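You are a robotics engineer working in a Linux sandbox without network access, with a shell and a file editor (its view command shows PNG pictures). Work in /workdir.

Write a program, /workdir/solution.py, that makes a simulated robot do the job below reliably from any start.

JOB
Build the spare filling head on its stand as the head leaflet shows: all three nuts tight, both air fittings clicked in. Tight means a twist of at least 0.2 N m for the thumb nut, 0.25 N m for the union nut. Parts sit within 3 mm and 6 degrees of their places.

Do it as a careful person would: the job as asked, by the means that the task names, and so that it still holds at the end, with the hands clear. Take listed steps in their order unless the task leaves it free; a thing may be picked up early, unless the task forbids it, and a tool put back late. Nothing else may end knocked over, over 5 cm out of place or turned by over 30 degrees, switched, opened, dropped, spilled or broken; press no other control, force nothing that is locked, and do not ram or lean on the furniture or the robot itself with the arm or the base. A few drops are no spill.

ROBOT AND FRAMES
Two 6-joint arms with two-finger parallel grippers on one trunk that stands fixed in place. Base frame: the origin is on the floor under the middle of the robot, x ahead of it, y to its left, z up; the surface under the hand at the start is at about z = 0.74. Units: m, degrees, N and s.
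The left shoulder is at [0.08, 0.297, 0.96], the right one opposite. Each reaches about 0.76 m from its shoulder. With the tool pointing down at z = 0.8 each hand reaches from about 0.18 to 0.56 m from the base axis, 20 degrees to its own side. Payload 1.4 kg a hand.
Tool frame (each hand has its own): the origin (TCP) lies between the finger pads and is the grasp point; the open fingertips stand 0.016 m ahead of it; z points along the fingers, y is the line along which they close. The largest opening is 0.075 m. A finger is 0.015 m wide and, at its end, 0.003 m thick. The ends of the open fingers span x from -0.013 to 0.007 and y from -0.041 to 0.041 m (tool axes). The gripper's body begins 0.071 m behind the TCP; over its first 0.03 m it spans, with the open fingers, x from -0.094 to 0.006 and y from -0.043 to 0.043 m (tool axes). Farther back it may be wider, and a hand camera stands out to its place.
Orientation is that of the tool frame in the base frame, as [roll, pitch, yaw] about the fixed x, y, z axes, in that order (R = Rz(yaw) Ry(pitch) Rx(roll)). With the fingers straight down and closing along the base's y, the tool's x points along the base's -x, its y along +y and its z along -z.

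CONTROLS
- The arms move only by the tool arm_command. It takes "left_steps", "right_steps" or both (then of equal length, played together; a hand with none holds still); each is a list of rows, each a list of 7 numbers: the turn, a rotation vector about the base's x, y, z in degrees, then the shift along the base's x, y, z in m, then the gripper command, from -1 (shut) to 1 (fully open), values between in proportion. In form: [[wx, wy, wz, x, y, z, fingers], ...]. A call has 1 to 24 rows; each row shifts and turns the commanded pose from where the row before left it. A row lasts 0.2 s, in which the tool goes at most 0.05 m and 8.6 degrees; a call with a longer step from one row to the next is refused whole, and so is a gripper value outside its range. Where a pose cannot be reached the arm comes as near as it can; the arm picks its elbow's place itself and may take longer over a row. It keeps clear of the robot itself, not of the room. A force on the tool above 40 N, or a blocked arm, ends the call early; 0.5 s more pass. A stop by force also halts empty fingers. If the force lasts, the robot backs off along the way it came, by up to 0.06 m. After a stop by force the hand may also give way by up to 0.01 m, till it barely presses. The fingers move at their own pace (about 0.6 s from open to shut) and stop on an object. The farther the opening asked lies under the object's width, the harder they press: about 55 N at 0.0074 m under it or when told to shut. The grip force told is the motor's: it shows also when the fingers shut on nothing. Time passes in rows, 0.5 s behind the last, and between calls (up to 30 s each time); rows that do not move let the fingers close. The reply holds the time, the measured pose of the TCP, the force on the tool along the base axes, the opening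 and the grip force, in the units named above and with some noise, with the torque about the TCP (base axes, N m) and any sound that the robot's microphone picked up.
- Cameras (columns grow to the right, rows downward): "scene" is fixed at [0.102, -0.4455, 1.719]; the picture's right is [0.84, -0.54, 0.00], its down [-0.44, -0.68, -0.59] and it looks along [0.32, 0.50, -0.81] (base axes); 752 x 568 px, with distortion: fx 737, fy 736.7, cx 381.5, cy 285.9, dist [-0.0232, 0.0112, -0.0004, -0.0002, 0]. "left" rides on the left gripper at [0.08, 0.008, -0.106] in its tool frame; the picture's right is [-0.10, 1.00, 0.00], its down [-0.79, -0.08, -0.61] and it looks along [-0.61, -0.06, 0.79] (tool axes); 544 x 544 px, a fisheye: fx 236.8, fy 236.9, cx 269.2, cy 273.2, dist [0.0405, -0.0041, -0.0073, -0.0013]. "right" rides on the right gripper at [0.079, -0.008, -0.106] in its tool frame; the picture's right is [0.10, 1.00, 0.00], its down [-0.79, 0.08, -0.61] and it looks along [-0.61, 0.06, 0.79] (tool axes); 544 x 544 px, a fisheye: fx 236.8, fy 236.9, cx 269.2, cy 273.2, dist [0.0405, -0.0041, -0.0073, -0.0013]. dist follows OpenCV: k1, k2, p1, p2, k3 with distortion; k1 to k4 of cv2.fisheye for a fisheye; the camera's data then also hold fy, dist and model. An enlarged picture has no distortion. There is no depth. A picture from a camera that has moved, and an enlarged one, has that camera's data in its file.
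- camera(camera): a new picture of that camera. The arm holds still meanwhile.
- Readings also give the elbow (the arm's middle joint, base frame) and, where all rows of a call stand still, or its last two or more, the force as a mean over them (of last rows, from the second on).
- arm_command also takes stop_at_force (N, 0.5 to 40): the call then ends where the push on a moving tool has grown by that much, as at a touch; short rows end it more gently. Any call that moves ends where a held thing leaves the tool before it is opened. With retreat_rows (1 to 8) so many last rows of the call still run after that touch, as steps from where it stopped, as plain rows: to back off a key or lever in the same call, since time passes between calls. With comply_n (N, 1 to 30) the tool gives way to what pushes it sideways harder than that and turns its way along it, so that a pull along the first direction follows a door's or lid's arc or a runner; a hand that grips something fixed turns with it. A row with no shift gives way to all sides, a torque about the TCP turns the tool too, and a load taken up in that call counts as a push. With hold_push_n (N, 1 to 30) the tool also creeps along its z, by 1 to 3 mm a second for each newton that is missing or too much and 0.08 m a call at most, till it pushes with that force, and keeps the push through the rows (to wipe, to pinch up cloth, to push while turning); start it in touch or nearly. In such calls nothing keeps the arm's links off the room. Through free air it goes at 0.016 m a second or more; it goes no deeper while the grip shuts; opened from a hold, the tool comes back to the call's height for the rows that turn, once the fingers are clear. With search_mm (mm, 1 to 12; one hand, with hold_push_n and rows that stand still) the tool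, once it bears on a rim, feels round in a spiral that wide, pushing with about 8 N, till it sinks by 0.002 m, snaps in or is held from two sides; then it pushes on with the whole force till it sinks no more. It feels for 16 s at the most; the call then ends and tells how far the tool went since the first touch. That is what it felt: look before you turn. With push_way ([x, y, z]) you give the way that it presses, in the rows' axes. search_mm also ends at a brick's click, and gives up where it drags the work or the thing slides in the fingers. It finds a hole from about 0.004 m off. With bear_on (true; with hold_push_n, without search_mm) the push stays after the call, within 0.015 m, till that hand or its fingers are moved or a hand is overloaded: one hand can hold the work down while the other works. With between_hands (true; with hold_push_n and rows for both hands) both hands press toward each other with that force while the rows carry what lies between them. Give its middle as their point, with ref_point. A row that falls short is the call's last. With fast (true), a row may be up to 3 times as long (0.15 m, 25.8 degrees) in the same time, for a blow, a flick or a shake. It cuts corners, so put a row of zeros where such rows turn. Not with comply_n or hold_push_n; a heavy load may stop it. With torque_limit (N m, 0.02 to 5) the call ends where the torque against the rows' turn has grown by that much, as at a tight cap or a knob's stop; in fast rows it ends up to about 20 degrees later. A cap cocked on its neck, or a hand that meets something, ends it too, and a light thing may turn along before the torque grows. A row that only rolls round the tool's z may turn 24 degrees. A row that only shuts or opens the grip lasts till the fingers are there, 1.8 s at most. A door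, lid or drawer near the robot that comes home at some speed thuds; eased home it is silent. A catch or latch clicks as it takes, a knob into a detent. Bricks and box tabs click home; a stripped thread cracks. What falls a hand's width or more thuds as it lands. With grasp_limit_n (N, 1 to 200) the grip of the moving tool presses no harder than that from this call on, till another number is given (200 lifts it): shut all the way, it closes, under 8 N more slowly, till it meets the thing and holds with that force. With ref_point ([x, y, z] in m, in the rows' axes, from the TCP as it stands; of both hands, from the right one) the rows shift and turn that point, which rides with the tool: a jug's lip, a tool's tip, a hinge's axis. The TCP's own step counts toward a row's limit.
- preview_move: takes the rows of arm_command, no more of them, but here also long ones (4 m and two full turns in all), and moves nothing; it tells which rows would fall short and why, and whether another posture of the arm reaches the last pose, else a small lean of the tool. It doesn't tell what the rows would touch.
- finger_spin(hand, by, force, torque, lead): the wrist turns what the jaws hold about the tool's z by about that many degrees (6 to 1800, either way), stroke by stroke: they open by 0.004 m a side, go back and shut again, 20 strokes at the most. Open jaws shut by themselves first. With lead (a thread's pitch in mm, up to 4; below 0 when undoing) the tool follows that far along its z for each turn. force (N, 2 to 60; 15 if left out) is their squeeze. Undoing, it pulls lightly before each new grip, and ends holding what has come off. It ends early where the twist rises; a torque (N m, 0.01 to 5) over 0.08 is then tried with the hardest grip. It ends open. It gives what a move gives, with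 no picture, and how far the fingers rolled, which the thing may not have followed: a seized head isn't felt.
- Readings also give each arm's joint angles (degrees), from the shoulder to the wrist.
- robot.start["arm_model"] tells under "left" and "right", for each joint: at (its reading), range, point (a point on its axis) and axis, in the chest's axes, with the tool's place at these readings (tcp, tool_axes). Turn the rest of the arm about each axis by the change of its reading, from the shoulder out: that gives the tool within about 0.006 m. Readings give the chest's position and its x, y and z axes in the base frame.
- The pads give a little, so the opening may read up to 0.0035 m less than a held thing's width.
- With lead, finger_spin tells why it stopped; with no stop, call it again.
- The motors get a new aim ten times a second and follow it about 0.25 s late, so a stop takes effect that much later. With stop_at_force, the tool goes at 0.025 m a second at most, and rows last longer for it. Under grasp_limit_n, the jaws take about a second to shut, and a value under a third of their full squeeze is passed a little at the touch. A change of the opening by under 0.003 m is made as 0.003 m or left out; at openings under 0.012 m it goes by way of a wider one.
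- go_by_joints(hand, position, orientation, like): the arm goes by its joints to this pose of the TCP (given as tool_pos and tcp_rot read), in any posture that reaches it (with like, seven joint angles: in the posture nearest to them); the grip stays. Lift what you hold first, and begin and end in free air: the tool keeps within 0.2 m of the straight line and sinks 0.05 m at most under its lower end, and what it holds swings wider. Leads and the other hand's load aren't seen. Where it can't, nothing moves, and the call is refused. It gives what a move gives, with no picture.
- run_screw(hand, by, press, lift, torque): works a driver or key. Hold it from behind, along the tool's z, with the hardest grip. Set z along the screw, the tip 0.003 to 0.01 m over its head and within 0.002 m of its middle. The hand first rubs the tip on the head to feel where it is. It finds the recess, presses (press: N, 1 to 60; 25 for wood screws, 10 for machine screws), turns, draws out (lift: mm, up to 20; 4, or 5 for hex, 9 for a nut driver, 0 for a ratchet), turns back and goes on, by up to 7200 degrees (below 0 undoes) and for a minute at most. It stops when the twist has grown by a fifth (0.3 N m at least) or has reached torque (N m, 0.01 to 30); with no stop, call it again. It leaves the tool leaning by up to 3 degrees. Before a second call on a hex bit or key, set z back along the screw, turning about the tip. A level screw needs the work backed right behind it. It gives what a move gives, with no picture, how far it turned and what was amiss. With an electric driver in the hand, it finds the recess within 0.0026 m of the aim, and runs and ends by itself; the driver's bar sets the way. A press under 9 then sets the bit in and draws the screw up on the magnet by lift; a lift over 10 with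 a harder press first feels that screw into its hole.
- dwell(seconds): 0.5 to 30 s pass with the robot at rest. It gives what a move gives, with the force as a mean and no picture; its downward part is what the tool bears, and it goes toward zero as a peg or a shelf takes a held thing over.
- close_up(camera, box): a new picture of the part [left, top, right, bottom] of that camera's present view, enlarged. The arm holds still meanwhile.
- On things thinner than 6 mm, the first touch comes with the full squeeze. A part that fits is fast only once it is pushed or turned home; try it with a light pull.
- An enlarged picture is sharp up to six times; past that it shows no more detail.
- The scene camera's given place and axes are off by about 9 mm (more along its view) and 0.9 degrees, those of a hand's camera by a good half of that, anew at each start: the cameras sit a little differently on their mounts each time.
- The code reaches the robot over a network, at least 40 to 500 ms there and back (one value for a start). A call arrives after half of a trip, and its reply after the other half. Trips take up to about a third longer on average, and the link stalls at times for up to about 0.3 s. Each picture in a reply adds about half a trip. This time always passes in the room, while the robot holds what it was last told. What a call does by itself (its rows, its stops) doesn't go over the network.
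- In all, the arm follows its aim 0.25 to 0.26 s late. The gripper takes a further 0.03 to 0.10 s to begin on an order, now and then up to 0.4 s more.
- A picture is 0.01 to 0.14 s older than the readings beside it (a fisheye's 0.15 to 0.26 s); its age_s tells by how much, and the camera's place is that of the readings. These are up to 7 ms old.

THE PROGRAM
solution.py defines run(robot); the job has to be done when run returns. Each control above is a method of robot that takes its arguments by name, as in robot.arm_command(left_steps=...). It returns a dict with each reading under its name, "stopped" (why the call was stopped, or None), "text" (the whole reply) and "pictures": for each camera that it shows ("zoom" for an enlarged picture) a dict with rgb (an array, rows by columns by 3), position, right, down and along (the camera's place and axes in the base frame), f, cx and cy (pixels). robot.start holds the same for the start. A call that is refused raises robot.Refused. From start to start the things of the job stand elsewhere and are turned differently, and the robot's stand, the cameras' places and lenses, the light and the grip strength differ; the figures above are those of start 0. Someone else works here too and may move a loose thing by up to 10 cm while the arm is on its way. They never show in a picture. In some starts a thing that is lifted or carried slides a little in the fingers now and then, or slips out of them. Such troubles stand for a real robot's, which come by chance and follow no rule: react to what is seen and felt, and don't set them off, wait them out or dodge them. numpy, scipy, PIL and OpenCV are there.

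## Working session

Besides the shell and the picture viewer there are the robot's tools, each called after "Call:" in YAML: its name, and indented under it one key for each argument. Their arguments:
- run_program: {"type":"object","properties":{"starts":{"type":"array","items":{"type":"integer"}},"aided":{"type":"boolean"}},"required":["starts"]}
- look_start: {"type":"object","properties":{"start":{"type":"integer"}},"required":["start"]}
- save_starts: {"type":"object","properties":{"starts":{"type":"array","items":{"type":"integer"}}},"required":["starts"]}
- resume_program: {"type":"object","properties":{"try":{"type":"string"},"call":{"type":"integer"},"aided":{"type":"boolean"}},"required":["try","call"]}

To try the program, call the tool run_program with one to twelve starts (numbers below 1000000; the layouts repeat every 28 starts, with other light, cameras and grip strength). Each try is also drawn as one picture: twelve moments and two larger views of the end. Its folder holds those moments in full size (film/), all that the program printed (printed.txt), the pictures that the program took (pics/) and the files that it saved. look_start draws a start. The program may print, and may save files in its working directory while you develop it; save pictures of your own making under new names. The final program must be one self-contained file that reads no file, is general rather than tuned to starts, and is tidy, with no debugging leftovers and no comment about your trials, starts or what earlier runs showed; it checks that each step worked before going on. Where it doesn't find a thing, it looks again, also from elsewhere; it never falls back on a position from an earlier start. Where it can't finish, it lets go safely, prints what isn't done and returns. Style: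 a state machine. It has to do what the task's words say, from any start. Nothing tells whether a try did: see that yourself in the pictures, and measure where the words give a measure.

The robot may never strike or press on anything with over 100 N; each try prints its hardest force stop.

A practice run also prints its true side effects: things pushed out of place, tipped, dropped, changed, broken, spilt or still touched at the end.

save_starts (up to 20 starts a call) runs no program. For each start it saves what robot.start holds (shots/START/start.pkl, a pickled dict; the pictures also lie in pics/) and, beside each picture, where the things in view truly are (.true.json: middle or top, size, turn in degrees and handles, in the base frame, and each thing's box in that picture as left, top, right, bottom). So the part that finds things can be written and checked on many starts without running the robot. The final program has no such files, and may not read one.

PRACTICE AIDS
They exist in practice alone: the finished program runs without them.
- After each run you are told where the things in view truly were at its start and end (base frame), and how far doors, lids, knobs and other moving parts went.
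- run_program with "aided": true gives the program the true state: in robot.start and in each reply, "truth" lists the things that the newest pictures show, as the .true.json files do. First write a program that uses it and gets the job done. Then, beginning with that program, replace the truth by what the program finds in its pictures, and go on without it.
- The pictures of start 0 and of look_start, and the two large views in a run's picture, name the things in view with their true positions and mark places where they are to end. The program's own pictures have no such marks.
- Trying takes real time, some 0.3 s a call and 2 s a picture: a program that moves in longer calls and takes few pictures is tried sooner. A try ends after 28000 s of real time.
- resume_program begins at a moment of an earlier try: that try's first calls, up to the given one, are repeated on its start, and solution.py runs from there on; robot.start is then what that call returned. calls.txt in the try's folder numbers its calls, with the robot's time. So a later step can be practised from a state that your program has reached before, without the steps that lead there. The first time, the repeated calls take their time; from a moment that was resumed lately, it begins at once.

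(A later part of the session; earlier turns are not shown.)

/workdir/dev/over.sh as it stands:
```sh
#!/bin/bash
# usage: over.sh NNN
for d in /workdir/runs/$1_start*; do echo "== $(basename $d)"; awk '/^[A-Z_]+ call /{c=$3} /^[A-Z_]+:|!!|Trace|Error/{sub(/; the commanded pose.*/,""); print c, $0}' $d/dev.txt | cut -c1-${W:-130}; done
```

Call:
run_program:
  starts: [84,85,86,88,89,90,104,110]

```text
start 84: the program ran to its end; ended at 2616 s after 1495 calls; force stops 0; side effects: none; picture: runs/049_start84/film.png
truly, at the start (base frame, m): drip dish middle [0.557, -0.096, 0.749], turned 171.0 degrees; buffer middle [0.402, 0.273, 0.746], turned -84.0 degrees; buffer middle [0.493, 0.273, 0.746], turned 1.0 degrees; carrier plate middle [0.313, 0.089, 0.748], turned -92.0 degrees; valve body middle [0.429, -0.318, 0.779], turned 57.0 degrees; nozzle liner middle [0.53, 0.497, 0.791], turned -167.0 degrees; valve stem middle [0.285, 0.477, 0.789], turned -171.0 degrees; valve spring middle [0.448, -0.021, 0.753], turned -109.0 degrees; valve gasket middle [0.355, -0.17, 0.75], turned -90.0 degrees; air cylinder middle [0.547, -0.222, 0.764], turned 103.0 degrees; cap gripper middle [0.585, 0.17, 0.78], turned -110.0 degrees; photo eye middle [0.382, 0.212, 0.763], turned -123.0 degrees; thumb nut middle [0.42, 0.085, 0.75], turned -170.0 degrees; thumb nut middle [0.436, 0.173, 0.75], turned -118.0 degrees; union nut middle [0.621, -0.345, 0.757], turned -31.0 degrees; blue air fitting middle [0.431, 0.22, 0.748], turned -166.0 degrees
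truly, at the end (base frame, m): drip dish middle [0.514, 0.084, 0.757], turned -90.0 degrees; buffer middle [0.515, 0.235, 0.824], turned -111.0 degrees; carrier plate middle [0.515, 0.12, 0.838], turned -90.0 degrees; valve body middle [0.515, 0.085, 0.824], turned 89.0 degrees; air cylinder middle [0.514, 0.084, 0.893], turned 137.0 degrees; cap gripper middle [0.515, 0.156, 0.822], turned -90.0 degrees; photo eye middle [0.514, 0.2, 0.843], turned -162.0 degrees; thumb nut middle [0.515, 0.235, 0.85], turned -172.0 degrees; thumb nut middle [0.515, 0.005, 0.85], turned -134.0 degrees; union nut middle [0.515, 0.085, 0.871], turned -23.0 degrees; blue air fitting middle [0.514, 0.084, 0.923], turned -60.0 degrees; black air fitting middle [0.515, 0.156, 0.868], turned -179.0 degrees; tap plunger middle [0.375, -0.465, 0.758], turned -90.0 degrees; tap body middle [0.375, -0.537, 0.774], turned 0.0 degrees; tap plunger middle [0.445, -0.465, 0.758], turned -90.0 degrees
done 17 troubles 2 cpu 212 MB 471

start 85: the program ran to its end; ended at 2370 s after 1577 calls; force stops 0; side effects: head buffer on the floor; picture: runs/049_start85/film.png
truly, at the start (base frame, m): drip dish middle [0.667, -0.241, 0.749], turned -132.0 degrees; buffer middle [0.386, 0.291, 0.746], turned 138.0 degrees; buffer middle [0.527, 0.132, 0.746], turned 126.0 degrees; carrier plate middle [0.3, 0.138, 0.748], turned -93.0 degrees; valve body middle [0.511, -0.062, 0.779], turned -102.0 degrees; nozzle liner middle [0.258, 0.449, 0.791], turned 55.0 degrees; valve stem middle [0.253, 0.375, 0.789], turned -173.0 degrees; valve spring middle [0.268, -0.035, 0.753], turned 121.0 degrees; valve gasket middle [0.31, -0.167, 0.75], turned -88.0 degrees; air cylinder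 middle [0.39, 0.113, 0.764], turned -76.0 degrees; cap gripper middle [0.532, 0.259, 0.78], turned 31.0 degrees; photo eye middle [0.283, 0.33, 0.763], turned -100.0 degrees; thumb nut middle [0.532, 0.05, 0.75], turned -142.0 degrees; thumb nut middle [0.377, -0.138, 0.75], turned 52.0 degrees; union nut middle [0.382, -0.029, 0.757], turned 1.0 degrees; blue air fitting middle [0.459, 0.196, 0.756], turned 5.0 degrees
truly, at the end (base frame, m): drip dish middle [0.667, -0.241, 0.749], turned -132.0 degrees; buffer middle [0.465, 0.234, 0.824], turned 73.0 degrees; carrier plate middle [0.3, 0.138, 0.748], turned -93.0 degrees; valve body middle [0.511, -0.062, 0.779], turned -102.0 degrees; nozzle liner middle [0.258, 0.449, 0.791], turned 55.0 degrees; valve spring middle [0.268, -0.035, 0.753], turned 121.0 degrees; valve gasket middle [0.31, -0.167, 0.75], turned -88.0 degrees; air cylinder middle [0.39, 0.113, 0.764], turned -76.0 degrees; cap gripper middle [0.532, 0.259, 0.78], turned 31.0 degrees; thumb nut middle [0.532, 0.05, 0.75], turned -142.0 degrees; thumb nut middle [0.377, -0.138, 0.75], turned 52.0 degrees; union nut middle [0.382, -0.029, 0.757], turned 1.0 degrees; blue air fitting middle [0.459, 0.196, 0.756], turned 5.0 degrees; black air fitting middle [0.565, 0.388, 0.747], turned -143.0 degrees; tap plunger middle [0.325, -0.465, 0.758], turned -90.0 degrees; tap body middle [0.325, -0.537, 0.774], turned 0.0 degrees
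done 1 troubles 41 cpu 503 MB 418

start 86: the program ran to its end; ended at 2349 s after 1313 calls; force stops 0; side effects: none; picture: runs/049_start86/film.png
truly, at the start (base frame, m): drip dish middle [0.419, -0.406, 0.749], turned -159.0 degrees; buffer middle [0.6, 0.143, 0.746], turned 97.0 degrees; buffer middle [0.399, -0.139, 0.746], turned -122.0 degrees; carrier plate middle [0.329, 0.033, 0.748], turned -78.0 degrees; valve body middle [0.584, -0.139, 0.779], turned -78.0 degrees; nozzle liner middle [0.445, 0.402, 0.791], turned 59.0 degrees; valve stem middle [0.294, 0.248, 0.789], turned 38.0 degrees; valve spring middle [0.59, -0.442, 0.753], turned 133.0 degrees; valve gasket middle [0.352, -0.274, 0.75], turned -94.0 degrees; air cylinder middle [0.497, -0.167, 0.764], turned -99.0 degrees; cap gripper middle [0.445, 0.132, 0.78], turned 78.0 degrees; photo eye middle [0.585, 0.202, 0.763], turned -89.0 degrees; thumb nut middle [0.445, -0.01, 0.75], turned -74.0 degrees; thumb nut middle [0.421, -0.261, 0.75], turned -76.0 degrees; union nut middle [0.6, -0.263, 0.757], turned 153.0 degrees; blue air fitting middle [0.508, 0.0, 0.756], turned 0.0 degrees
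truly, at the end (base frame, m): drip dish middle [0.515, -0.016, 0.757], turned -91.0 degrees; buffer middle [0.515, -0.096, 0.824], turned 112.0 degrees; buffer middle [0.515, 0.134, 0.824], turned -87.0 degrees; carrier plate middle [0.515, 0.02, 0.838], turned -90.0 degrees; valve body middle [0.515, -0.015, 0.824], turned -91.0 degrees; nozzle liner middle [0.515, -0.015, 0.824], turned 6.0 degrees; air cylinder middle [0.515, -0.015, 0.893], turned -121.0 degrees; cap gripper middle [0.516, 0.056, 0.822], turned 90.0 degrees; photo eye middle [0.515, 0.1, 0.843], turned -132.0 degrees; thumb nut middle [0.515, 0.135, 0.85], turned -81.0 degrees; thumb nut middle [0.515, -0.095, 0.85], turned -53.0 degrees; union nut middle [0.515, -0.015, 0.871], turned 157.0 degrees; blue air fitting middle [0.515, -0.015, 0.923], turned 92.0 degrees; black air fitting middle [0.516, 0.056, 0.868], turned -164.0 degrees; tap plunger middle [0.375, -0.565, 0.758], turned -90.0 degrees; tap body middle [0.375, -0.637, 0.774], turned 0.0 degrees
done 17 troubles 1 cpu 205 MB 433

start 88: the program ran to its end; ended at 2160 s after 1215 calls; force stops 0; side effects: none; picture: runs/049_start88/film.png
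truly, at the start (base frame, m): drip dish middle [0.296, -0.165, 0.749], turned 57.0 degrees; buffer middle [0.35, 0.645, 0.746], turned 171.0 degrees; buffer middle [0.368, 0.335, 0.746], turned -130.0 degrees; carrier plate middle [0.25, 0.292, 0.748], turned -90.0 degrees; valve body middle [0.372, 0.175, 0.779], turned 92.0 degrees; nozzle liner middle [0.486, 0.302, 0.799], turned -41.0 degrees; valve stem middle [0.431, 0.427, 0.789], turned -67.0 degrees; valve spring middle [0.511, -0.052, 0.753], turned 157.0 degrees; valve gasket middle [0.305, -0.02, 0.75], turned -90.0 degrees; air cylinder middle [0.641, -0.074, 0.764], turned -49.0 degrees; cap gripper middle [0.5, 0.656, 0.78], turned -23.0 degrees; photo eye middle [0.584, 0.397, 0.763], turned -21.0 degrees; thumb nut middle [0.543, 0.174, 0.75], turned 69.0 degrees; thumb nut middle [0.251, 0.064, 0.75], turned -113.0 degrees; union nut middle [0.466, 0.073, 0.757], turned -161.0 degrees; blue air fitting middle [0.532, 0.434, 0.748], turned -96.0 degrees
truly, at the end (base frame, m): drip dish middle [0.465, 0.235, 0.757], turned 89.0 degrees; carrier plate middle [0.466, 0.27, 0.838], turned -90.0 degrees; valve body middle [0.466, 0.235, 0.824], turned 89.0 degrees; air cylinder middle [0.465, 0.235, 0.893], turned -35.0 degrees; cap gripper middle [0.466, 0.306, 0.822], turned -90.0 degrees; photo eye middle [0.466, 0.35, 0.843], turned 7.0 degrees; thumb nut middle [0.465, 0.385, 0.85], turned 98.0 degrees; thumb nut middle [0.465, 0.155, 0.85], turned -40.0 degrees; union nut middle [0.466, 0.235, 0.871], turned -114.0 degrees; blue air fitting middle [0.465, 0.235, 0.923], turned -86.0 degrees; black air fitting middle [0.466, 0.306, 0.868], turned -148.0 degrees; tap body middle [0.325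, -0.387, 0.774], turned 0.0 degrees; tap plunger middle [0.325, -0.315, 0.758], turned -90.0 degrees; tap body middle [0.395, -0.387, 0.774], turned 0.0 degrees; tap plunger middle [0.395, -0.315, 0.758], turned -90.0 degrees
done 17 troubles 1 cpu 198 MB 411

start 89: the program ran to its end; ended at 2530 s after 1542 calls; force stops 0; side effects: none; picture: runs/049_start89/film.png
truly, at the start (base frame, m): drip dish middle [0.755, -0.233, 0.749], turned -78.0 degrees; buffer middle [0.398, 0.483, 0.746], turned 99.0 degrees; buffer middle [0.44, -0.147, 0.746], turned -40.0 degrees; carrier plate middle [0.297, 0.119, 0.748], turned 88.0 degrees; valve body middle [0.518, -0.063, 0.779], turned 124.0 degrees; nozzle liner middle [0.717, 0.499, 0.791], turned -65.0 degrees; valve stem middle [0.363, 0.295, 0.789], turned -54.0 degrees; valve spring middle [0.447, -0.228, 0.753], turned 75.0 degrees; valve gasket middle [0.355, -0.17, 0.75], turned -90.0 degrees; air cylinder middle [0.369, -0.267, 0.764], turned -114.0 degrees; cap gripper middle [0.43, 0.17, 0.78], turned -6.0 degrees; photo eye middle [0.541, 0.485, 0.763], turned -175.0 degrees; thumb nut middle [0.442, 0.094, 0.75], turned -120.0 degrees; thumb nut middle [0.534, -0.295, 0.75], turned -35.0 degrees; union nut middle [0.395, 0.004, 0.757], turned -58.0 degrees; blue air fitting middle [0.62, 0.443, 0.748], turned 125.0 degrees
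truly, at the end (base frame, m): drip dish middle [0.514, 0.084, 0.757], turned -90.0 degrees; buffer middle [0.515, 0.235, 0.824], turned 3.0 degrees; carrier plate middle [0.515, 0.121, 0.838], turned -90.0 degrees; valve body middle [0.515, 0.086, 0.824], turned 89.0 degrees; air cylinder middle [0.515, 0.086, 0.893], turned -80.0 degrees; cap gripper middle [0.516, 0.157, 0.822], turned -90.0 degrees; photo eye middle [0.515, 0.2, 0.843], turned 105.0 degrees; thumb nut middle [0.515, 0.005, 0.85], turned -142.0 degrees; thumb nut middle [0.515, 0.235, 0.85], turned 57.0 degrees; union nut middle [0.515, 0.086, 0.871], turned -68.0 degrees; blue air fitting middle [0.515, 0.086, 0.923], turned -123.0 degrees; black air fitting middle [0.516, 0.157, 0.868], turned -155.0 degrees; tap plunger middle [0.375, -0.465, 0.758], turned -90.0 degrees; tap body middle [0.375, -0.537, 0.774], turned 0.0 degrees
done 17 troubles 3 cpu 222 MB 431

start 90: the program ran to its end; ended at 2251 s after 1318 calls; force stops 0; side effects: none; picture: runs/049_start90/film.png
truly, at the start (base frame, m): drip dish middle [0.586, -0.404, 0.749], turned 4.0 degrees; buffer middle [0.45, -0.267, 0.746], turned -121.0 degrees; buffer middle [0.604, 0.027, 0.746], turned 175.0 degrees; carrier plate middle [0.312, -0.039, 0.748], turned -85.0 degrees; valve body middle [0.689, -0.333, 0.779], turned -9.0 degrees; nozzle liner middle [0.314, 0.333, 0.791], turned -127.0 degrees; valve stem middle [0.559, 0.334, 0.789], turned 94.0 degrees; valve spring middle [0.465, -0.482, 0.753], turned 23.0 degrees; valve gasket middle [0.355, -0.32, 0.75], turned -90.0 degrees; air cylinder middle [0.419, -0.197, 0.764], turned 124.0 degrees; cap gripper middle [0.288, 0.171,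 0.78], turned -172.0 degrees; photo eye middle [0.573, -0.033, 0.763], turned -35.0 degrees; thumb nut middle [0.345, -0.239, 0.75], turned 0.0 degrees; thumb nut middle [0.417, -0.106, 0.75], turned 40.0 degrees; union nut middle [0.583, -0.268, 0.757], turned -178.0 degrees; blue air fitting middle [0.405, 0.014, 0.748], turned 176.0 degrees
truly, at the end (base frame, m): drip dish middle [0.515, -0.065, 0.757], turned 91.0 degrees; carrier plate middle [0.514, -0.03, 0.838], turned -90.0 degrees; valve body middle [0.514, -0.065, 0.824], turned 89.0 degrees; air cylinder middle [0.514, -0.065, 0.893], turned 133.0 degrees; cap gripper middle [0.515, 0.005, 0.822], turned -90.0 degrees; photo eye middle [0.515, 0.05, 0.843], turned -5.0 degrees; thumb nut middle [0.515, -0.145, 0.85], turned -2.0 degrees; thumb nut middle [0.515, 0.085, 0.85], turned 57.0 degrees; union nut middle [0.514, -0.065, 0.871], turned -164.0 degrees; blue air fitting middle [0.514, -0.065, 0.923], turned -89.0 degrees; black air fitting middle [0.515, 0.005, 0.868], turned 154.0 degrees; tap plunger middle [0.375, -0.615, 0.758], turned -90.0 degrees
done 17 troubles 1 cpu 224 MB 397

start 104: the program ran to its end; ended at 2889 s after 1677 calls; force stops 0; side effects: none; picture: runs/049_start104/film.png
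truly, at the start (base frame, m): drip dish middle [0.437, -0.264, 0.749], turned 109.0 degrees; buffer middle [0.432, 0.125, 0.746], turned 8.0 degrees; buffer middle [0.448, 0.407, 0.746], turned -50.0 degrees; carrier plate middle [0.295, -0.088, 0.748], turned 90.0 degrees; valve body middle [0.353, -0.376, 0.779], turned -32.0 degrees; nozzle liner middle [0.502, 0.081, 0.799], turned 66.0 degrees; valve stem middle [0.501, 0.419, 0.754], turned 12.0 degrees; valve spring middle [0.578, -0.23, 0.753], turned 31.0 degrees; valve gasket middle [0.355, -0.27, 0.75], turned -90.0 degrees; air cylinder middle [0.542, -0.331, 0.764], turned 153.0 degrees; cap gripper middle [0.496, 0.196, 0.78], turned -83.0 degrees; photo eye middle [0.416, 0.183, 0.748], turned -173.0 degrees; thumb nut middle [0.404, 0.078, 0.75], turned 68.0 degrees; thumb nut middle [0.575, 0.11, 0.75], turned -122.0 degrees; union nut middle [0.423, -0.081, 0.757], turned 75.0 degrees; blue air fitting middle [0.398, 0.375, 0.748], turned 75.0 degrees
truly, at the end (base frame, m): drip dish middle [0.515, -0.015, 0.757], turned 89.0 degrees; carrier plate middle [0.514, 0.02, 0.838], turned -90.0 degrees; valve body middle [0.514, -0.015, 0.824], turned 90.0 degrees; air cylinder middle [0.514, -0.015, 0.893], turned 176.0 degrees; cap gripper middle [0.515, 0.055, 0.822], turned -90.0 degrees; photo eye middle [0.514, 0.1, 0.843], turned -74.0 degrees; thumb nut middle [0.515, 0.135, 0.85], turned 100.0 degrees; thumb nut middle [0.515, -0.095, 0.85], turned -169.0 degrees; union nut middle [0.514, -0.015, 0.871], turned 81.0 degrees; blue air fitting middle [0.514, -0.015, 0.923], turned -136.0 degrees; black air fitting middle [0.515, 0.055, 0.868], turned -177.0 degrees; tap plunger middle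 [0.375, -0.565, 0.758], turned -90.0 degrees; tap body middle [0.375, -0.637, 0.774], turned 0.0 degrees
done 17 troubles 5 cpu 269 MB 387

start 110: the program ran to its end; ended at 2220 s after 1302 calls; force stops 0; side effects: none; picture: runs/049_start110/film.png
truly, at the start (base frame, m): drip dish middle [0.42, -0.301, 0.749], turned 9.0 degrees; buffer middle [0.346, 0.483, 0.746], turned 178.0 degrees; buffer middle [0.636, 0.464, 0.746], turned 70.0 degrees; carrier plate middle [0.351, 0.12, 0.748], turned -87.0 degrees; valve body middle [0.514, -0.047, 0.779], turned -109.0 degrees; nozzle liner middle [0.418, 0.48, 0.791], turned -46.0 degrees; valve stem middle [0.581, 0.192, 0.789], turned 68.0 degrees; valve spring middle [0.393, -0.232, 0.753], turned 54.0 degrees; valve gasket middle [0.355, -0.17, 0.75], turned -90.0 degrees; air cylinder middle [0.612, -0.18, 0.764], turned -107.0 degrees; cap gripper middle [0.502, 0.495, 0.78], turned -45.0 degrees; photo eye middle [0.419, 0.175, 0.763], turned 124.0 degrees; thumb nut middle [0.456, 0.058, 0.75], turned 18.0 degrees; thumb nut middle [0.602, 0.108, 0.75], turned -140.0 degrees; union nut middle [0.451, -0.154, 0.757], turned 154.0 degrees; blue air fitting middle [0.361, 0.298, 0.748], turned 153.0 degrees
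truly, at the end (base frame, m): drip dish middle [0.514, 0.084, 0.757], turned 90.0 degrees; carrier plate middle [0.515, 0.12, 0.838], turned -90.0 degrees; valve body middle [0.515, 0.085, 0.824], turned -91.0 degrees; air cylinder middle [0.515, 0.085, 0.893], turned -73.0 degrees; cap gripper middle [0.516, 0.157, 0.822], turned -90.0 degrees; photo eye middle [0.515, 0.2, 0.843], turned 87.0 degrees; thumb nut middle [0.515, 0.005, 0.85], turned -8.0 degrees; thumb nut middle [0.515, 0.235, 0.85], turned -62.0 degrees; union nut middle [0.515, 0.085, 0.871], turned 164.0 degrees; blue air fitting middle [0.515, 0.085, 0.923], turned 153.0 degrees; black air fitting middle [0.516, 0.157, 0.868], turned -155.0 degrees; tap plunger middle [0.375, -0.465, 0.758], turned -90.0 degrees; tap body middle [0.375, -0.537, 0.774], turned 0.0 degrees; tap plunger middle [0.445, -0.465, 0.758], turned -90.0 degrees
done 17 troubles 1 cpu 198 MB 385
```

```bash
cd /workdir; dev/over.sh 049 | head -90; grep -n "" runs/049_start85/dev.txt | head -90 | cut -c1-220
```

```text
== 049_start104
677    !! 678 {'stopped': 'stopped in row 9 (right hand): the held thing left the tool
677 CARRY: the right arm stopped in row 9 (right hand): the held thing left the tool
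972 CHECK: the valve gasket is 9.0 mm and 23 degrees off
994 CHECK: the valve gasket is 8.7 mm and 21 degrees off
1071    !! 1087 {'stopped': 'stopped in row 7 (right hand): the held thing left the tool
1071 GRASP: the right arm stopped in row 7 (right hand): the held thing left the tool
1147 REACH: the air cylinder has been moved
1564    !! 1565 {'heard': 'snap'}
1668    !! 1669 {'heard': 'snap'}
== 049_start110
330 REACH: the black air fitting has been moved
1236    !! 1237 {'heard': 'snap'}
1290    !! 1294 {'heard': 'snap'}
== 049_start84
651    !! 661 {'stopped': 'stopped in row 8 (left hand): the held thing left the tool
651 GRASP: the left arm stopped in row 8 (left hand): the held thing left the tool
941    !! 942 {'stopped': 'stopped in row 6 (right hand): the held thing left the tool
941 CARRY: the right arm stopped in row 6 (right hand): the held thing left the tool
1448    !! 1449 {'heard': 'snap'}
1487    !! 1488 {'heard': 'snap'}
== 049_start85
124    !! 127 {'heard': 'thud, thud, thud'}
127 CHECK: the buffer is not seen in its place
277 SEEK: the buffer is not on the bench
279 CHECK: the buffer is not seen in its place
390 SEEK: the buffer is not on the bench
392 CHECK: the buffer is not seen in its place
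451 CHOOSE: no way to take the buffer
505 CHOOSE: no way to take the buffer
559 CHOOSE: no way to take the buffer
667 SEEK: the buffer is not on the bench
669 CHECK: the buffer is not seen in its place
728 CHOOSE: no way to take the buffer
783 CHOOSE: no way to take the buffer
837 CHOOSE: no way to take the buffer
945 SEEK: the buffer is not on the bench
947 CHECK: the buffer is not seen in its place
1058 SEEK: the buffer is not on the bench
1060 CHECK: the buffer is not seen in its place
1170 SEEK: the buffer is not on the bench
1172 CHECK: the buffer is not seen in its place
1236 GRASP: the fingers do not get to the buffer
1323 GRASP: the fingers do not get to the buffer
1451 SEEK: the buffer is not on the bench
1453 CHECK: the buffer is not seen in its place
1565 SEEK: the buffer is not on the bench
1568 CHECK: the buffer is not seen in its place
== 049_start86
204 REACH: the blue air fitting is not where it seemed to be
1270    !! 1271 {'heard': 'snap'}
1305    !! 1306 {'heard': 'snap'}
== 049_start88
229 REACH: the carrier plate is not where it seemed to be
1131    !! 1132 {'heard': 'snap'}
1207    !! 1208 {'heard': 'snap'}
== 049_start89
190 REACH: the drip dish has been moved
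962 CHECK: the valve spring is 2.5 mm and 1 degrees off
1054 CHECK: the valve spring is 2.4 mm and 1 degrees off
1445    !! 1446 {'heard': 'snap'}
1503    !! 1533 {'heard': 'snap'}
== 049_start90
1106 REACH: the cap gripper is not where it seemed to be
1261    !! 1275 {'heard': 'snap'}
1309    !! 1310 {'heard': 'snap'}
1:ORIENT call 0 t None cpu 0
2:SURVEY call 45 t 91.5 cpu 5
3:  reg s 0.58/4242 1.2mm 0.1°|l 0.66/2010 0.6mm 0.6°|l 0.66/2679 1.9mm 0.6°|l 0.61/3039 1.8mm 0.3°|l 0.62/2521 0.7mm 0.1°|r 0.63/2450 2.1mm 0.4°|r 0.57/2087 3.2mm 0.2°|r 0.49/1370 2.7mm 0.8°|r 0.60/1319 3.1mm 0.7°
4:  found 9 plate 86 [-17, -165, 8] | liner 80 [-329, -207, 51] | dish 100 [362, 204, 9] | cylinder 72 [7, -75, 24] | gasket 98 [286, -155, 10] | eye 69 [-210, -181, 23] | nut 96 [257, -88, 10] | nut 96 [70, 67, 10] | bu
5:CHOOSE call 98 t 141.6 cpu 27
6:REACH call 98 t 141.6 cpu 28 buffer left final cost 0.9 tilt 10
7:  eye_on #1 True sup 0.82 1.18/224 [ 0.28  0.47 -1.18] [ 0.18 -0.69  0.38] 
8:GRASP call 102 t 161.8 cpu 29
9:   settle left True [ 0.44 -0.87 -2.07] -> [-0.03  0.49 -1.12] [ 0.23 -0.01  0.07] 2.3s
10:  eye_on #2 True sup 0.79 1.16/246 [-0.42  0.09  0.91] [-0.07  0.49  0.  ] 
11:   settle left True [-0.43  0.58 -0.2 ] -> [-0.43  0.58 -0.2 ] [0.16 0.48 0.07] 0.0s
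12:   fingers [ 0 11] 20.5 11.1
13:CARRY call 109 t 174.7 cpu 29
14:INSERT call 110 t 180.0 cpu 29
15:  measure #3 l 0.74/394 0.9mm 0.2°|r 0.76/715 1.4mm 0.1° sup 0.62 0.78/192 moved [-0.57  3.06 -3.28] [1.09 0.12 0.01] off [ 0.76  2.79 42.63] [ 0.95 -0.4  -0.  ] 
16:   settle left True [-0.58 -1.6  -1.77] -> [ 0.16 -0.4  -1.06] [-0.55  0.42  0.  ] 5.6s
17:  measure #4 l 0.69/382 0.3mm 0.3°|r 0.76/727 1.3mm 0.2° sup 0.59 0.76/189 moved [ 0.45 -0.12  0.36] [0.03 0.04 0.  ] off [ 0.47  1.46 42.28] [ 0.57 -0.38 -0.  ] 
18:   press [1] [0.] F [-2.3, 0.8, 3.2] off [ 0.03 -1.03 31.54] [-0.94 -0.08 -0.  ] 
19:   press [2] [0.] F [0.7, -0.1, 17.3] off [-0.1  -2.6  20.72] [ 0.12  0.06 -0.  ] 
20:   press [5] [0.6] F [-3.0, 0.8, 16.3] off [-1.64 -2.95 17.99] [-0.04 -0.2  -0.  ] 
21:   press [8] [1.6] F [-2.7, 0.2, 19.0] off [ 0.77 -3.54 17.14] [ 0.04  0.42 -0.  ] 
22:RELEASE call 124 t 206.3 cpu 30
23:   fingers [0.03] 33.2 0.0
24:   !! 127 {'heard': 'thud, thud, thud'}
25:CHECK call 127 t 210.9 cpu 30
26:  checked #5 buffer sup 0.48 0.16/133 NOT SEEN
27:CHECK: the buffer is not seen in its place
28:RECOVER call 129 t 210.9 cpu 31
29:SURVEY call 131 t 222.8 cpu 31
30:  reg s 0.63/2670 0.4mm 0.0°|l 0.68/1890 0.9mm 0.4°|l 0.69/2499 1.4mm 0.4°|l 0.60/2310 1.4mm 0.4°|l 0.65/2370 0.5mm 0.1°|r 0.67/2238 1.1mm 0.4°|r 0.61/1805 1.3mm 0.2°|r 0.60/1144 1.8mm 0.7°|r 0.62/1200 1.8mm 0.7°
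31:  found 9 plate 85 [-17, -165, 8] | liner 80 [-329, -207, 51] | dish 102 [361, 204, 9] | gripper 62 [-139, 66, 40] | cylinder 72 [7, -75, 24] | gasket 95 [286, -155, 10] | eye 75 [-210, -181, 23] | nut 96 [70, 67, 10]
32:  reg s 0.63/2657 0.1mm 0.0°|l 0.61/542 1.9mm 0.6°|l 0.70/1525 1.3mm 0.5°|l 0.63/2879 0.8mm 0.2°|l 0.63/1845 0.5mm 0.2°|r 0.66/2310 2.1mm 0.3°|r 0.63/1724 1.1mm 0.2°|r 0.62/1072 0.8mm 0.8°|r 0.47/883 2.5mm 0.6°
33:  found 18  MISSING ['buffer']
34:CHOOSE call 238 t 350.3 cpu 56
35:REACH call 238 t 350.3 cpu 56 buffer left final cost 1.6 tilt 20
36:  eye_on #6 True sup 0.78 1.14/187 [ 0.18  0.8  -0.52] [ 0.17 -0.15  0.02] 
37:GRASP call 242 t 358.8 cpu 57
38:   settle left True [ 0.58 -0.13 -1.74] -> [ 0.17 -0.39 -0.5 ] [-0.22  0.28  0.07] 1.1s
39:  eye_on #7 True sup 0.78 1.15/260 [ 0.49 -0.02  0.49] [ 0.11 -0.05  0.  ] 
40:   settle left True [ 0.66 -0.41 -0.  ] -> [ 0.66 -0.41 -0.  ] [-0.11  0.23  0.07] 0.0s
41:   fingers [ 0 11] 20.7 7.6
42:CARRY call 248 t 369.9 cpu 57
43:INSERT call 249 t 374.4 cpu 57
44:  measure #8 l 0.71/836 1.4mm 0.1°|r 0.75/755 1.7mm 0.1° sup 0.59 0.80/143 moved [-0.53  0.28  0.23] [ 0.45  1.97 -0.06] off [-0.53 -2.33 39.65] [-0.81  2.68  0.  ] 
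45:   settle left True [0.68 3.56 1.19] -> [-0.31  0.07 -0.02] [0.35 0.27 0.12] 7.6s
46:  measure #9 l 0.73/815 1.1mm 0.2°|r 0.75/729 1.3mm 0.1° sup 0.55 0.77/144 moved [ 0.59 -0.18  0.29] [ 0.44 -1.9   0.02] off [ 1.26  1.04 41.16] [ 0.09 -2.17 -0.  ] 
47:   settle left True [-1.13  0.18 -0.31] -> [0.4  0.19 0.33] [-0.27  0.05  0.05] 4.1s
48:  measure #10 l 0.73/789 0.4mm 0.2°|r 0.75/740 1.1mm 0.1° sup 0.52 0.74/139 moved [-0.6   0.54  0.16] [-0.38  2.03  0.01] off [-1.1   1.52 40.68] [-0.11  1.98  0.  ] 
49:   settle left True [ 1.24 -0.3   0.17] -> [-0.34  0.09 -0.57] [ 0.32 -0.17  0.07] 5.2s
50:  measure #11 l 0.70/823 0.5mm 0.2°|r 0.75/736 1.0mm 0.1° sup 0.56 0.79/148 moved [-0.23  0.17 -0.02] [-0.18  0.14  0.  ] off [ 0.23  1.28 41.4 ] [-0.5   0.31  0.  ] 
51:   press [1] [0.] F [-5.2, 0.6, 4.3] off [ 0.19 -0.43 33.68] [-1.61  0.44 -0.  ] 
52:   press [3] [0.6] F [0.5, 0.1, 1.8] off [-1.52 -0.78 21.76] [-2.21  0.6  -0.  ] 
53:   press [2] [0.] F [5.6, 1.1, 3.6] off [1.21 0.41 0.35] [ 0.2  -0.03 -0.  ] 
54:RELEASE call 272 t 406.6 cpu 59
55:   fingers [0.03] 33.0 0.1
56:CHECK call 275 t 411.1 cpu 59
57:  checked #12 buffer sup 0.70 0.99/199 off [ 1.01 -0.02 -0.28] [-0.15 -0.31 -0.  ] 
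58:CHOOSE call 277 t 411.1 cpu 59
59:SEEK call 277 t 411.1 cpu 59
60:SEEK: the buffer is not on the bench
61:CHECK call 279 t 418.6 cpu 59
62:  checked #13 buffer sup 0.26 -0.07/268 NOT SEEN
63:CHECK: the buffer is not seen in its place
64:RECOVER call 282 t 418.6 cpu 61
65:SURVEY call 285 t 434.1 cpu 61
66:  reg s 0.63/2684 0.1mm 0.0°|l 0.67/1909 0.3mm 0.3°|l 0.69/2569 1.1mm 0.5°|l 0.63/2936 1.2mm 0.3°|l 0.64/2457 0.5mm 0.2°|r 0.65/2283 1.0mm 0.2°|r 0.64/1827 3.1mm 0.5°|r 0.59/1177 0.8mm 0.5°|r 0.62/1235 2.1mm 0.5°
67:  found 9 plate 85 [-17, -165, 8] | liner 80 [-329, -207, 51] | dish 101 [362, 204, 9] | gripper 62 [-139, 67, 40] | cylinder 73 [7, -75, 24] | gasket 98 [286, -155, 10] | eye 74 [-210, -181, 23] | nut 96 [70, 67, 10]
68:  reg s 0.63/2670 0.0mm 0.0°|l 0.85/113 1.0mm 0.2°|l 0.67/2283 0.7mm 0.5°|l 0.61/2524 1.3mm 0.3°|l 0.61/1741 0.4mm 0.2°|r 0.74/1892 0.6mm 0.3°|r 0.66/1965 1.3mm 0.4°|r 0.60/1392 1.0mm 0.4°|r 0.33/429 3.7mm 1.7°
69:  found 18  MISSING ['buffer']
70:CHOOSE call 390 t 562.5 cpu 83
71:SEEK call 390 t 562.5 cpu 83
72:SEEK: the buffer is not on the bench
73:CHECK call 392 t 573.3 cpu 83
74:  checked #14 buffer sup 0.25 -0.05/269 NOT SEEN
75:CHECK: the buffer is not seen in its place
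76:RECOVER call 395 t 573.3 cpu 84
77:SURVEY call 398 t 588.5 cpu 84
78:  reg s 0.64/2670 0.2mm 0.0°|l 0.69/1629 0.4mm 0.3°|l 0.70/2581 1.1mm 0.4°|l 0.64/2948 0.9mm 0.3°|l 0.63/2454 0.4mm 0.2°|r 0.66/2293 0.8mm 0.2°|r 0.65/1796 2.8mm 0.4°|r 0.60/1150 1.1mm 0.5°|r 0.62/1232 1.6mm 0.4°
79:  found 9 plate 86 [-18, -165, 8] | liner 81 [-329, -207, 51] | dish 102 [361, 204, 9] | cylinder 72 [7, -75, 24] | gasket 98 [286, -155, 10] | eye 73 [-210, -181, 23] | nut 96 [257, -88, 10] | nut 96 [70, 67, 10] | b
80:CHOOSE call 451 t 643.1 cpu 100
81:CHOOSE: no way to take the buffer
82:RECOVER call 451 t 643.1 cpu 119
83:SURVEY call 451 t 643.1 cpu 119
84:  reg s 0.63/2659 0.2mm 0.0°|l 0.68/1934 0.7mm 0.3°|l 0.69/2575 1.3mm 0.5°|l 0.64/2946 1.4mm 0.3°|l 0.62/2459 0.8mm 0.2°|r 0.65/2289 0.6mm 0.2°|r 0.62/1780 2.2mm 0.5°|r 0.59/1206 0.9mm 0.4°|r 0.61/1232 1.3mm 0.5°
85:  found 9 plate 86 [-18, -165, 8] | liner 81 [-329, -207, 51] | dish 102 [362, 204, 9] | cylinder 72 [7, -75, 24] | gasket 98 [286, -155, 10] | eye 74 [-210, -181, 23] | nut 97 [257, -88, 10] | nut 96 [70, 67, 10] | b
86:CHOOSE call 505 t 733.8 cpu 134
87:CHOOSE: no way to take the buffer
88:RECOVER call 505 t 733.8 cpu 153
89:SURVEY call 505 t 733.8 cpu 153
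90:  reg s 0.63/2678 0.0mm 0.0°|l 0.67/1931 0.7mm 0.2°|l 0.68/2574 1.1mm 0.5°|l 0.62/3045 0.9mm 0.3°|l 0.63/2456 0.8mm 0.3°|r 0.66/2258 0.7mm 0.2°|r 0.65/1825 3.0mm 0.5°|r 0.61/1154 1.2mm 0.4°|r 0.62/1231 1.8mm 0.5°
```

View /workdir/runs/049_start85/film.png

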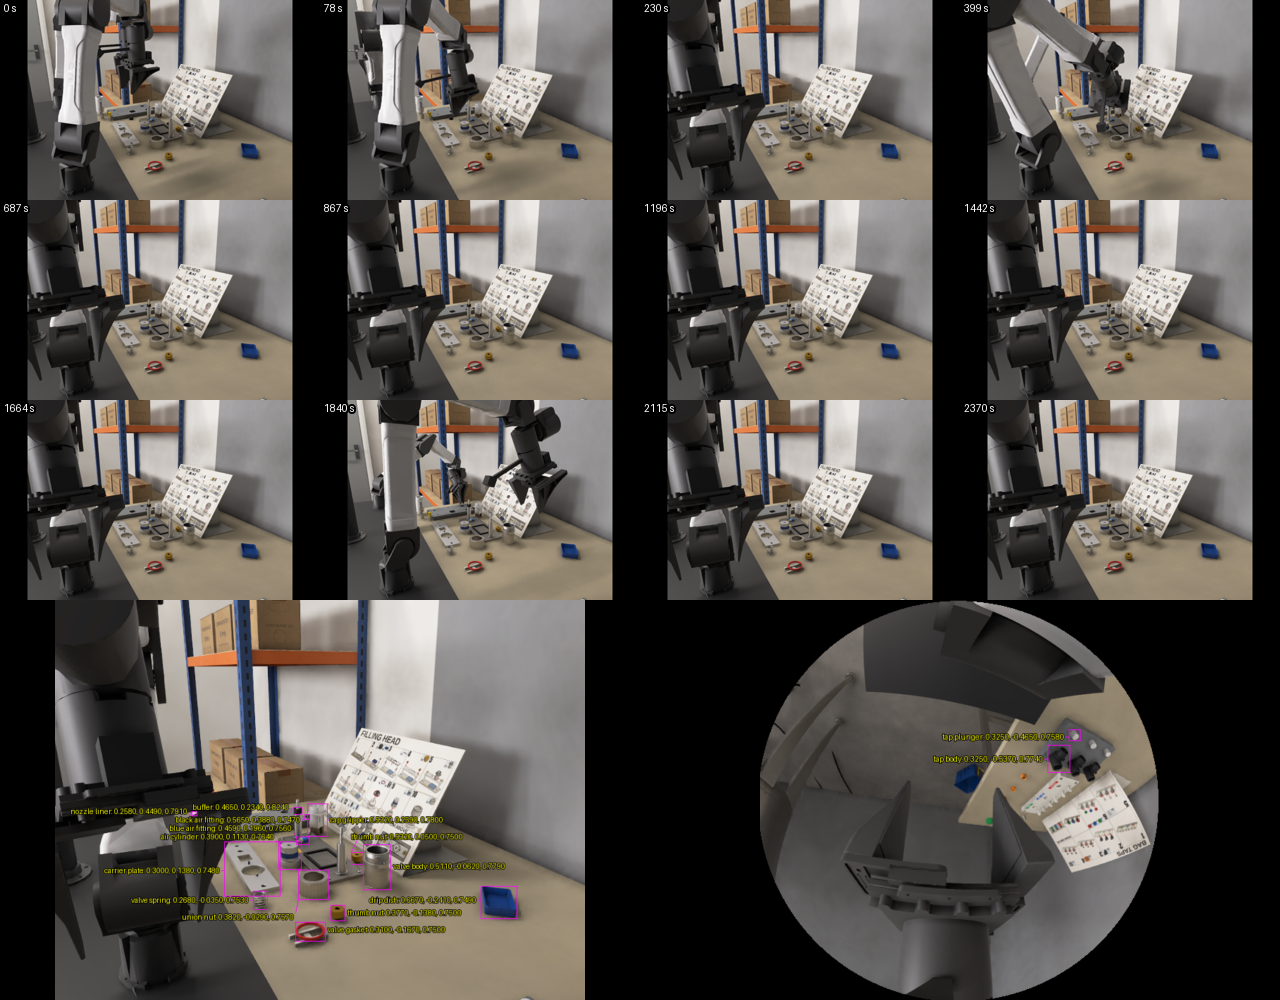

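```bash
cd /workdir; cat dev/ov.sh; dev/ov.sh 049_start85 3 4 5 11; sed -n 118,131p runs/049_start85/calls.txt | cut -c1-330
```

```text
#!/bin/bash
# usage: ov.sh RUN n1 n2 ... -> dev/o.png
python - "$@" <<'P'
import sys,cv2,numpy as np
ims=[]
run=None
for a in sys.argv[1:]:
    if '_' in a: run=a
    else: ims.append(cv2.imread('/workdir/runs/%s/ov/%03d.jpg'%(run,int(a))))
rows=[[]]
for im in ims:
    if sum(i.shape[1] for i in rows[-1])+im.shape[1]>1340: rows.append([])
    rows[-1].append(im)
rows=[np.hstack(r) for r in rows]; w=max(r.shape[1] for r in rows)
cv2.imwrite('/workdir/dev/o.png',np.vstack([np.pad(r,((0,0),(0,w-r.shape[1]),(0,0))) for r in rows]))
P
118 189.3 s close_up
119 189.7 s close_up
120 192.7 s arm_command
121 195.2 s arm_command
122 200.2 s arm_command
123 205.2 s arm_command
124 206.3 s arm_command
125 207.3 s arm_command
126 208.5 s arm_command
127 210.9 s arm_command
128 211.1 s close_up
129 211.6 s close_up
130 217.7 s arm_command
131 222.8 s arm_command
```

```bash
cd /workdir; cat src/f_arm.py; grep -n "BUFFER\b\|POST\b\|POST =" -A3 src/c_models.py | head -30
```

```text
# --------------------------------------------------------------------------
# Moving an arm whose joints are soft and stick
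# --------------------------------------------------------------------------

class Trouble(Exception):
    """A step did not go as planned."""


class Stop(Trouble):
    """The robot ended a move early."""


class Arm:
    """Drives one arm by its joints. All poses are in world axes."""
    STIFFNESS = np.array([80, 80, 80, 10, 10, 10])
    BIAS = np.array([[0, -0.15, -0.23, 0.17, 0, 0], [0, 0, 0.28, -0.27, 0.4, 0]]) * DEG
    DRAG = np.array([[0.63, 1.22, 1.18, 1.41, 1.18, 1.0], [0, 2.7, 0.3, 0.39, 0, 0]]) * DEG
    YIELD = np.array([0.35, 0.65, 0.5, 0.4, 0.4, 0.42])
    SCATTER = np.array([0.1, 0.2, 0.2, 0.05, 0.05, 0.06]) * DEG
    STRIDE = np.array([5, 5, 6, 8, 8, 8]) * DEG
    FOLDED = np.array([0, -40, 35, 75, 0, 0]) * DEG
    JOINTS = np.arange(6)

    def __init__(self, robot, hand, calibration):
        self.robot, self.hand, self.calibration = robot, hand, calibration
        self.chain = calibration.chains[hand]
        self.mate, self.part, self.hold, self.heard = None, None, np.eye(4), ""
        self.park = self.FOLDED + np.eye(6)[0] * math.copysign(88 * DEG, self.chain.foot[1])
        self.read(robot.start)
        self.aim, self.commanded, self.grip = self.q, self.chain.tool(self.q), OPEN
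        self.drag, self.kick = np.zeros((2, 6)), np.full((2, 6), 1.33)

    def read(self, reply):
        self.reply, self.q = reply, self.chain.read(reply, self.hand)
        self.opening = reply[self.hand + "_opening"]
        self.heard += reply.get("heard") or ""
        if self.part is not None:
            self.part.T = self.T @ self.hold

    def carry(self, part):
        """From now on this part (or nothing) rides with the tool."""
        self.part = part
        if part is not None:
            self.hold = inv(self.T) @ part.T

    def frames(self, q=None):
        return self.calibration.frames(self.hand, self.q if q is None else q)

    @property
    def T(self):
        return self.frames()[-1]

    @property
    def foot(self):
        return apply(self.calibration.base, self.chain.foot) * [1, 1, 0]

    @property
    def parked(self):
        return abs(self.q - self.park).max() < 5 * DEG

    @property
    def outreach(self):
        """How much farther out than read the wrist stands, since it is bent more than read."""
        return 0.2 * self.calibration.offsets[self.hand][3]

    def room(self, q):
        """The angle left to the joints' ends and to a straight elbow, both as read and truly."""
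        bend = q[..., 2:3] - Chain.STRAIGHT
        straighter = bend - np.sqrt(np.maximum(bend ** 2 - 4 * self.outreach / Chain.UPPER, 0))
        true = q + self.calibration.offsets[self.hand] + straighter * [0, 0.5, -1, 0.5, 0, 0]
        return np.minimum(self.chain.room(q), self.chain.room(true))

    def off_trunk(self, postures, opening, enough):
        """How far the arm keeps from the robot's trunk, both as read and truly."""
        trunk = Body(TRUNK, pose(EX * max(0, -self.outreach)))
        return clearance(*arm_balls(self.chain.frames(postures), opening), [trunk], enough)

    def solve(self, T):
        return self.calibration.solve(self.hand, T)

    def jacobian(self, q, point):
        """Twist of the tool about one of its points, for each joint."""
        return carry(self.frames(q)[-1][:3, :3] @ point) @ self.calibration.jacobian(self.hand, q)

    def strain(self, q, force, point):
        """How far the aim must lead the joints for a point of the tool to exert this force."""
        return self.jacobian(q, point)[:3].T @ force / self.STIFFNESS

    def slack(self, q):
        """The aim at which the joints rest in the middle of their friction."""
        aim = q + self.BIAS[0] + self.BIAS[1] * Calibration.levers(q)
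        if self.part is None:
            return aim
        return aim + self.strain(q, EZ * self.part.kind.weight, apply(self.hold, self.part.shape.middle))

    def rows(self, aims):
        """The rows that lead through these aims, each with the aim and the commanded pose that it ends on."""
        lowest = np.maximum(self.chain.low, [-9, -9, Chain.STRAIGHT + 10 * DEG, -9, -9, -9])
        ahead = [np.clip(aim, lowest, self.chain.high) for aim in aims[::-1]]
        here, T, rows = self.aim, self.commanded, []
        while ahead:
            shift, turn = gap(T, self.chain.tool(ahead[-1]))
            if norm(shift) > 49 * MM or norm(turn) > 8.5 * DEG:
                ahead.append((here + ahead[-1]) / 2)
            else:
                shift, turn = shift.round(4), (turn / DEG).round(2)
                here, T = ahead.pop(), pose(T[:3, 3] + shift, rot(turn * DEG) @ T[:3, :3])
                rows.append(([*map(float, (*turn, *shift)), float(2 * self.grip / OPEN - 1)], here, T))
        return rows

    def send(self, aims, **options):
        rows = self.rows(aims)
        for batch in np.array_split(np.arange(len(rows)), math.ceil(len(rows) / 24)):
            reply = self.robot.arm_command(**{self.hand + "_steps": [rows[index][0] for index in batch]}, **options)
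            self.read(reply)
            self.mate.read(reply)
            self.aim, self.commanded = rows[batch[-1]][1:]
            if reply["stopped"] or any("out of reach" in key for key in reply):
                self.retake()
                self.mate.retake()
                raise Stop(f"the {self.hand} arm {reply['stopped'] or 'fell short'}")

    def retake(self):
        """Aims the arm at where it is, so that its aim is known."""
        keys = ("_tool_pos", "_tcp_rot", "_joint angles")
        position, orientation, angles = (self.reply[self.hand + key] for key in keys)
        self.aim = self.q
        self.commanded = pose(position, Rotation.from_euler("xyz", orientation, degrees=True).as_matrix())
        self.read(self.robot.go_by_joints(hand=self.hand, position=position, orientation=orientation, like=angles))

    def fingers(self, opening, force=FULL_SQUEEZE):
        self.grip = float(np.clip(opening, 0, OPEN))
        self.send([self.aim], grasp_limit_n=force)

    def lead(self, q, step):
        """How far the aim must run ahead of the joints for them to slide along a step."""
        drag = self.DRAG[0] + self.DRAG[1] * Calibration.levers(q) + self.drag[(step > 0) * 1, self.JOINTS]
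        return np.clip(step / (0.1 * DEG), -1, 1) * drag

    def track(self, postures, pace):
        """Aims that draw the joints through these postures, slowly at first and at the end."""
        postures = np.array([self.q, *postures])
        steps = np.diff(postures, axis=0)
        lengths = []
        for q, step in zip(postures, steps):
            shift, turn = np.split(self.chain.jacobian(q + step / 2) @ step, 2)
            lengths.append(max(*abs(step) / self.STRIDE, norm(shift) / (38 * MM), norm(turn) / (7 * DEG), 1e-6))
        marks = np.cumsum([0, *lengths]) / pace
        speeds = np.array([0.1, 0.5] + [1] * max(0, math.ceil(marks[-1] - 1.45)) + [0.6, 0.2, 0.05])
        aims = []
        for mark in np.cumsum(speeds) * marks[-1] / speeds.sum():
            leg = min(np.searchsorted(marks, mark), len(steps)) - 1
            q = postures[leg] + steps[leg] * (mark - marks[leg]) * pace / lengths[leg]
            aims.append(self.slack(q) + self.lead(q, steps[leg]))
        return aims

    def glide(self, postures, pace=1.0, free=True):
        """Moves through these postures; in free air it learns the friction from where it ends."""
        last = postures[-1] - [self.q, *postures][-2]
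        self.send(self.track(postures, pace) + [self.slack(postures[-1])])
        if free:
            short = np.clip((postures[-1] - self.q) * np.sign(last), -0.6 * DEG, 0.6 * DEG)
            self.drag[(last > 0) * 1, self.JOINTS] += 0.15 * short * (abs(last) > DEG)

    def line(self, goal):
        """Postures along the straight way to a pose."""
        T = self.T
        shift, turn = gap(T, goal)
        count = math.ceil(max(norm(shift) / (25 * MM), norm(turn) / (10 * DEG), 0.1))
        return list(self.solve(np.array([between(T, goal, (k + 1) / count) for k in range(count)])))

    def nudge(self, step):
        """Shifts the joints by a small step, with a brief tug that just overcomes their friction."""
        before, side, way = self.q, ((step > 0) * 1, self.JOINTS), np.sign(step)
        tug = self.kick[side] * self.lead(before, way) + step / self.YIELD
        with contextlib.suppress(Stop):
            self.send([self.slack(before) + tug, self.slack(before + step)])
        moved = (self.q - before) * way
        short = np.clip((abs(step) - moved) / self.YIELD / self.DRAG[0], -0.4, 0.4)
        stuck = moved < np.minimum(0.04 * DEG, abs(step) / 2)
        self.kick[side] = np.clip(self.kick[side] + abs(way) * (0.25 * short + 0.06 * stuck), 0.9, 1.8)

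    def settle(self, goal, point, way=EZ, across=MM, along=1.5 * MM, turn=1.5 * DEG, tries=8, sink=np.inf):
        """Nudges the arm till a point of the tool is where the goal has it, or has sunk too far under that."""
        def weights(across):
            W = np.eye(6) / turn
            W[:3, :3] = np.eye(3) / across + np.outer(way, way) * (1 / along - 1 / across)
            return W

        def best_step(W, joints):
            options = []
            for count in range(1, len(joints) + 1):
                for some in map(list, itertools.combinations(joints, count)):
                    A, step = W @ J[:, some], np.zeros(6)
                    step[some] = np.linalg.lstsq(A, W @ miss, rcond=None)[0]
                    left = norm(W @ (miss - J @ step))
                    options.append((left ** 2 + norm(A * self.SCATTER[some]) ** 2 / 2, left, step))
            return min(options, key=lambda option: option[0])[1:]

        for attempt in range(tries + 1):
            T, J = self.T, self.jacobian(self.q, point)
            miss = np.concatenate([apply(goal, point) - apply(T, point), gap(T, goal)[1]])
            if norm(weights(across) @ miss) < 1:
                return True
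            if attempt == tries or miss[2] > sink:
                return False
            left, step = best_step(weights(across), (3, 4, 5))
            if left > 0.75 and attempt < tries - 3:
                step = best_step(weights(max(across, 2.5 * MM)), range(6))[1]
            if abs(step).max() > 1.2 * DEG:
                self.glide([self.q + step], pace=0.3, free=False)
            else:
                self.nudge(step)

    def relax(self):
        self.send([self.slack(self.q)])

    def press(self, postures, point, force, shake=0.0, rounds=1, pace=0.3):
        """Moves through these postures and ends bearing down on a point, shaking the wrist if asked."""
        q = postures[-1]
        aims, push = self.track(postures, pace), self.strain(q, -EZ * force, point)
        firm = aims[-1] + push
        aims += [aims[-1] + push * share for share in np.linspace(0, 1, 2 + int(force / 5))[1:]]
        if shake:
            firm[3:] = (self.slack(q) + push)[3:]
            sway = abs(self.lead(q, np.ones(6))) + shake
            for k in range(1, 6 * rounds + 1):
                aims.append(firm + sway * min(1, k / 4) * [0, 0, 0, math.cos(k), math.sin(k), math.cos(1.6 * k)])
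        self.send(aims + [firm])

    def stroke(self, postures, point, force):
        """Turns a nut through these postures, bearing down on it; gives the torque read at the end."""
        self.send([aim + self.strain(aim, -EZ * force, point) for aim in self.track(postures[1:], 1)])
        return self.reply[self.hand + "_moment"][2]
35:POST = Shape(Lathe([(0, 8, STEEL), (14.2, 8), (14.2, 12), (9.9, 12), (9.9, 78), (3.95, 78), (3.95, 113),
36-                    (2.8, 114.2), (0, 114.2)]))
37-HOLDER = Shape(Slab(rectangle(130, 240, 6), 0, 22, SLATE, [rectangle(33, 29, 0, (30, 0))],
38-                    [(-35, 85, 11.2), (35, 85, 9), (-35, -85, 6.3), (35, -85, 4.3), (-40, 0, 3.3)]))
--
48:BUFFER = Shape(ring(4.5, 11, 12, BLACK))
49-DISH = Shape(Slab(rectangle(80, 54, 5), 0, 18, NAVY, [rectangle(76.4, 50.4, 3.2)]),
50-             Hull(box((-38.2, 38.2), (-25.2, 25.2), (0, 2)), NAVY))
51-PLATE = Shape(Slab(rectangle(260, 60, 5), 0, 10, LIGHT, [rectangle(33, 29, 0, (WINDOW_X, 0))],
```

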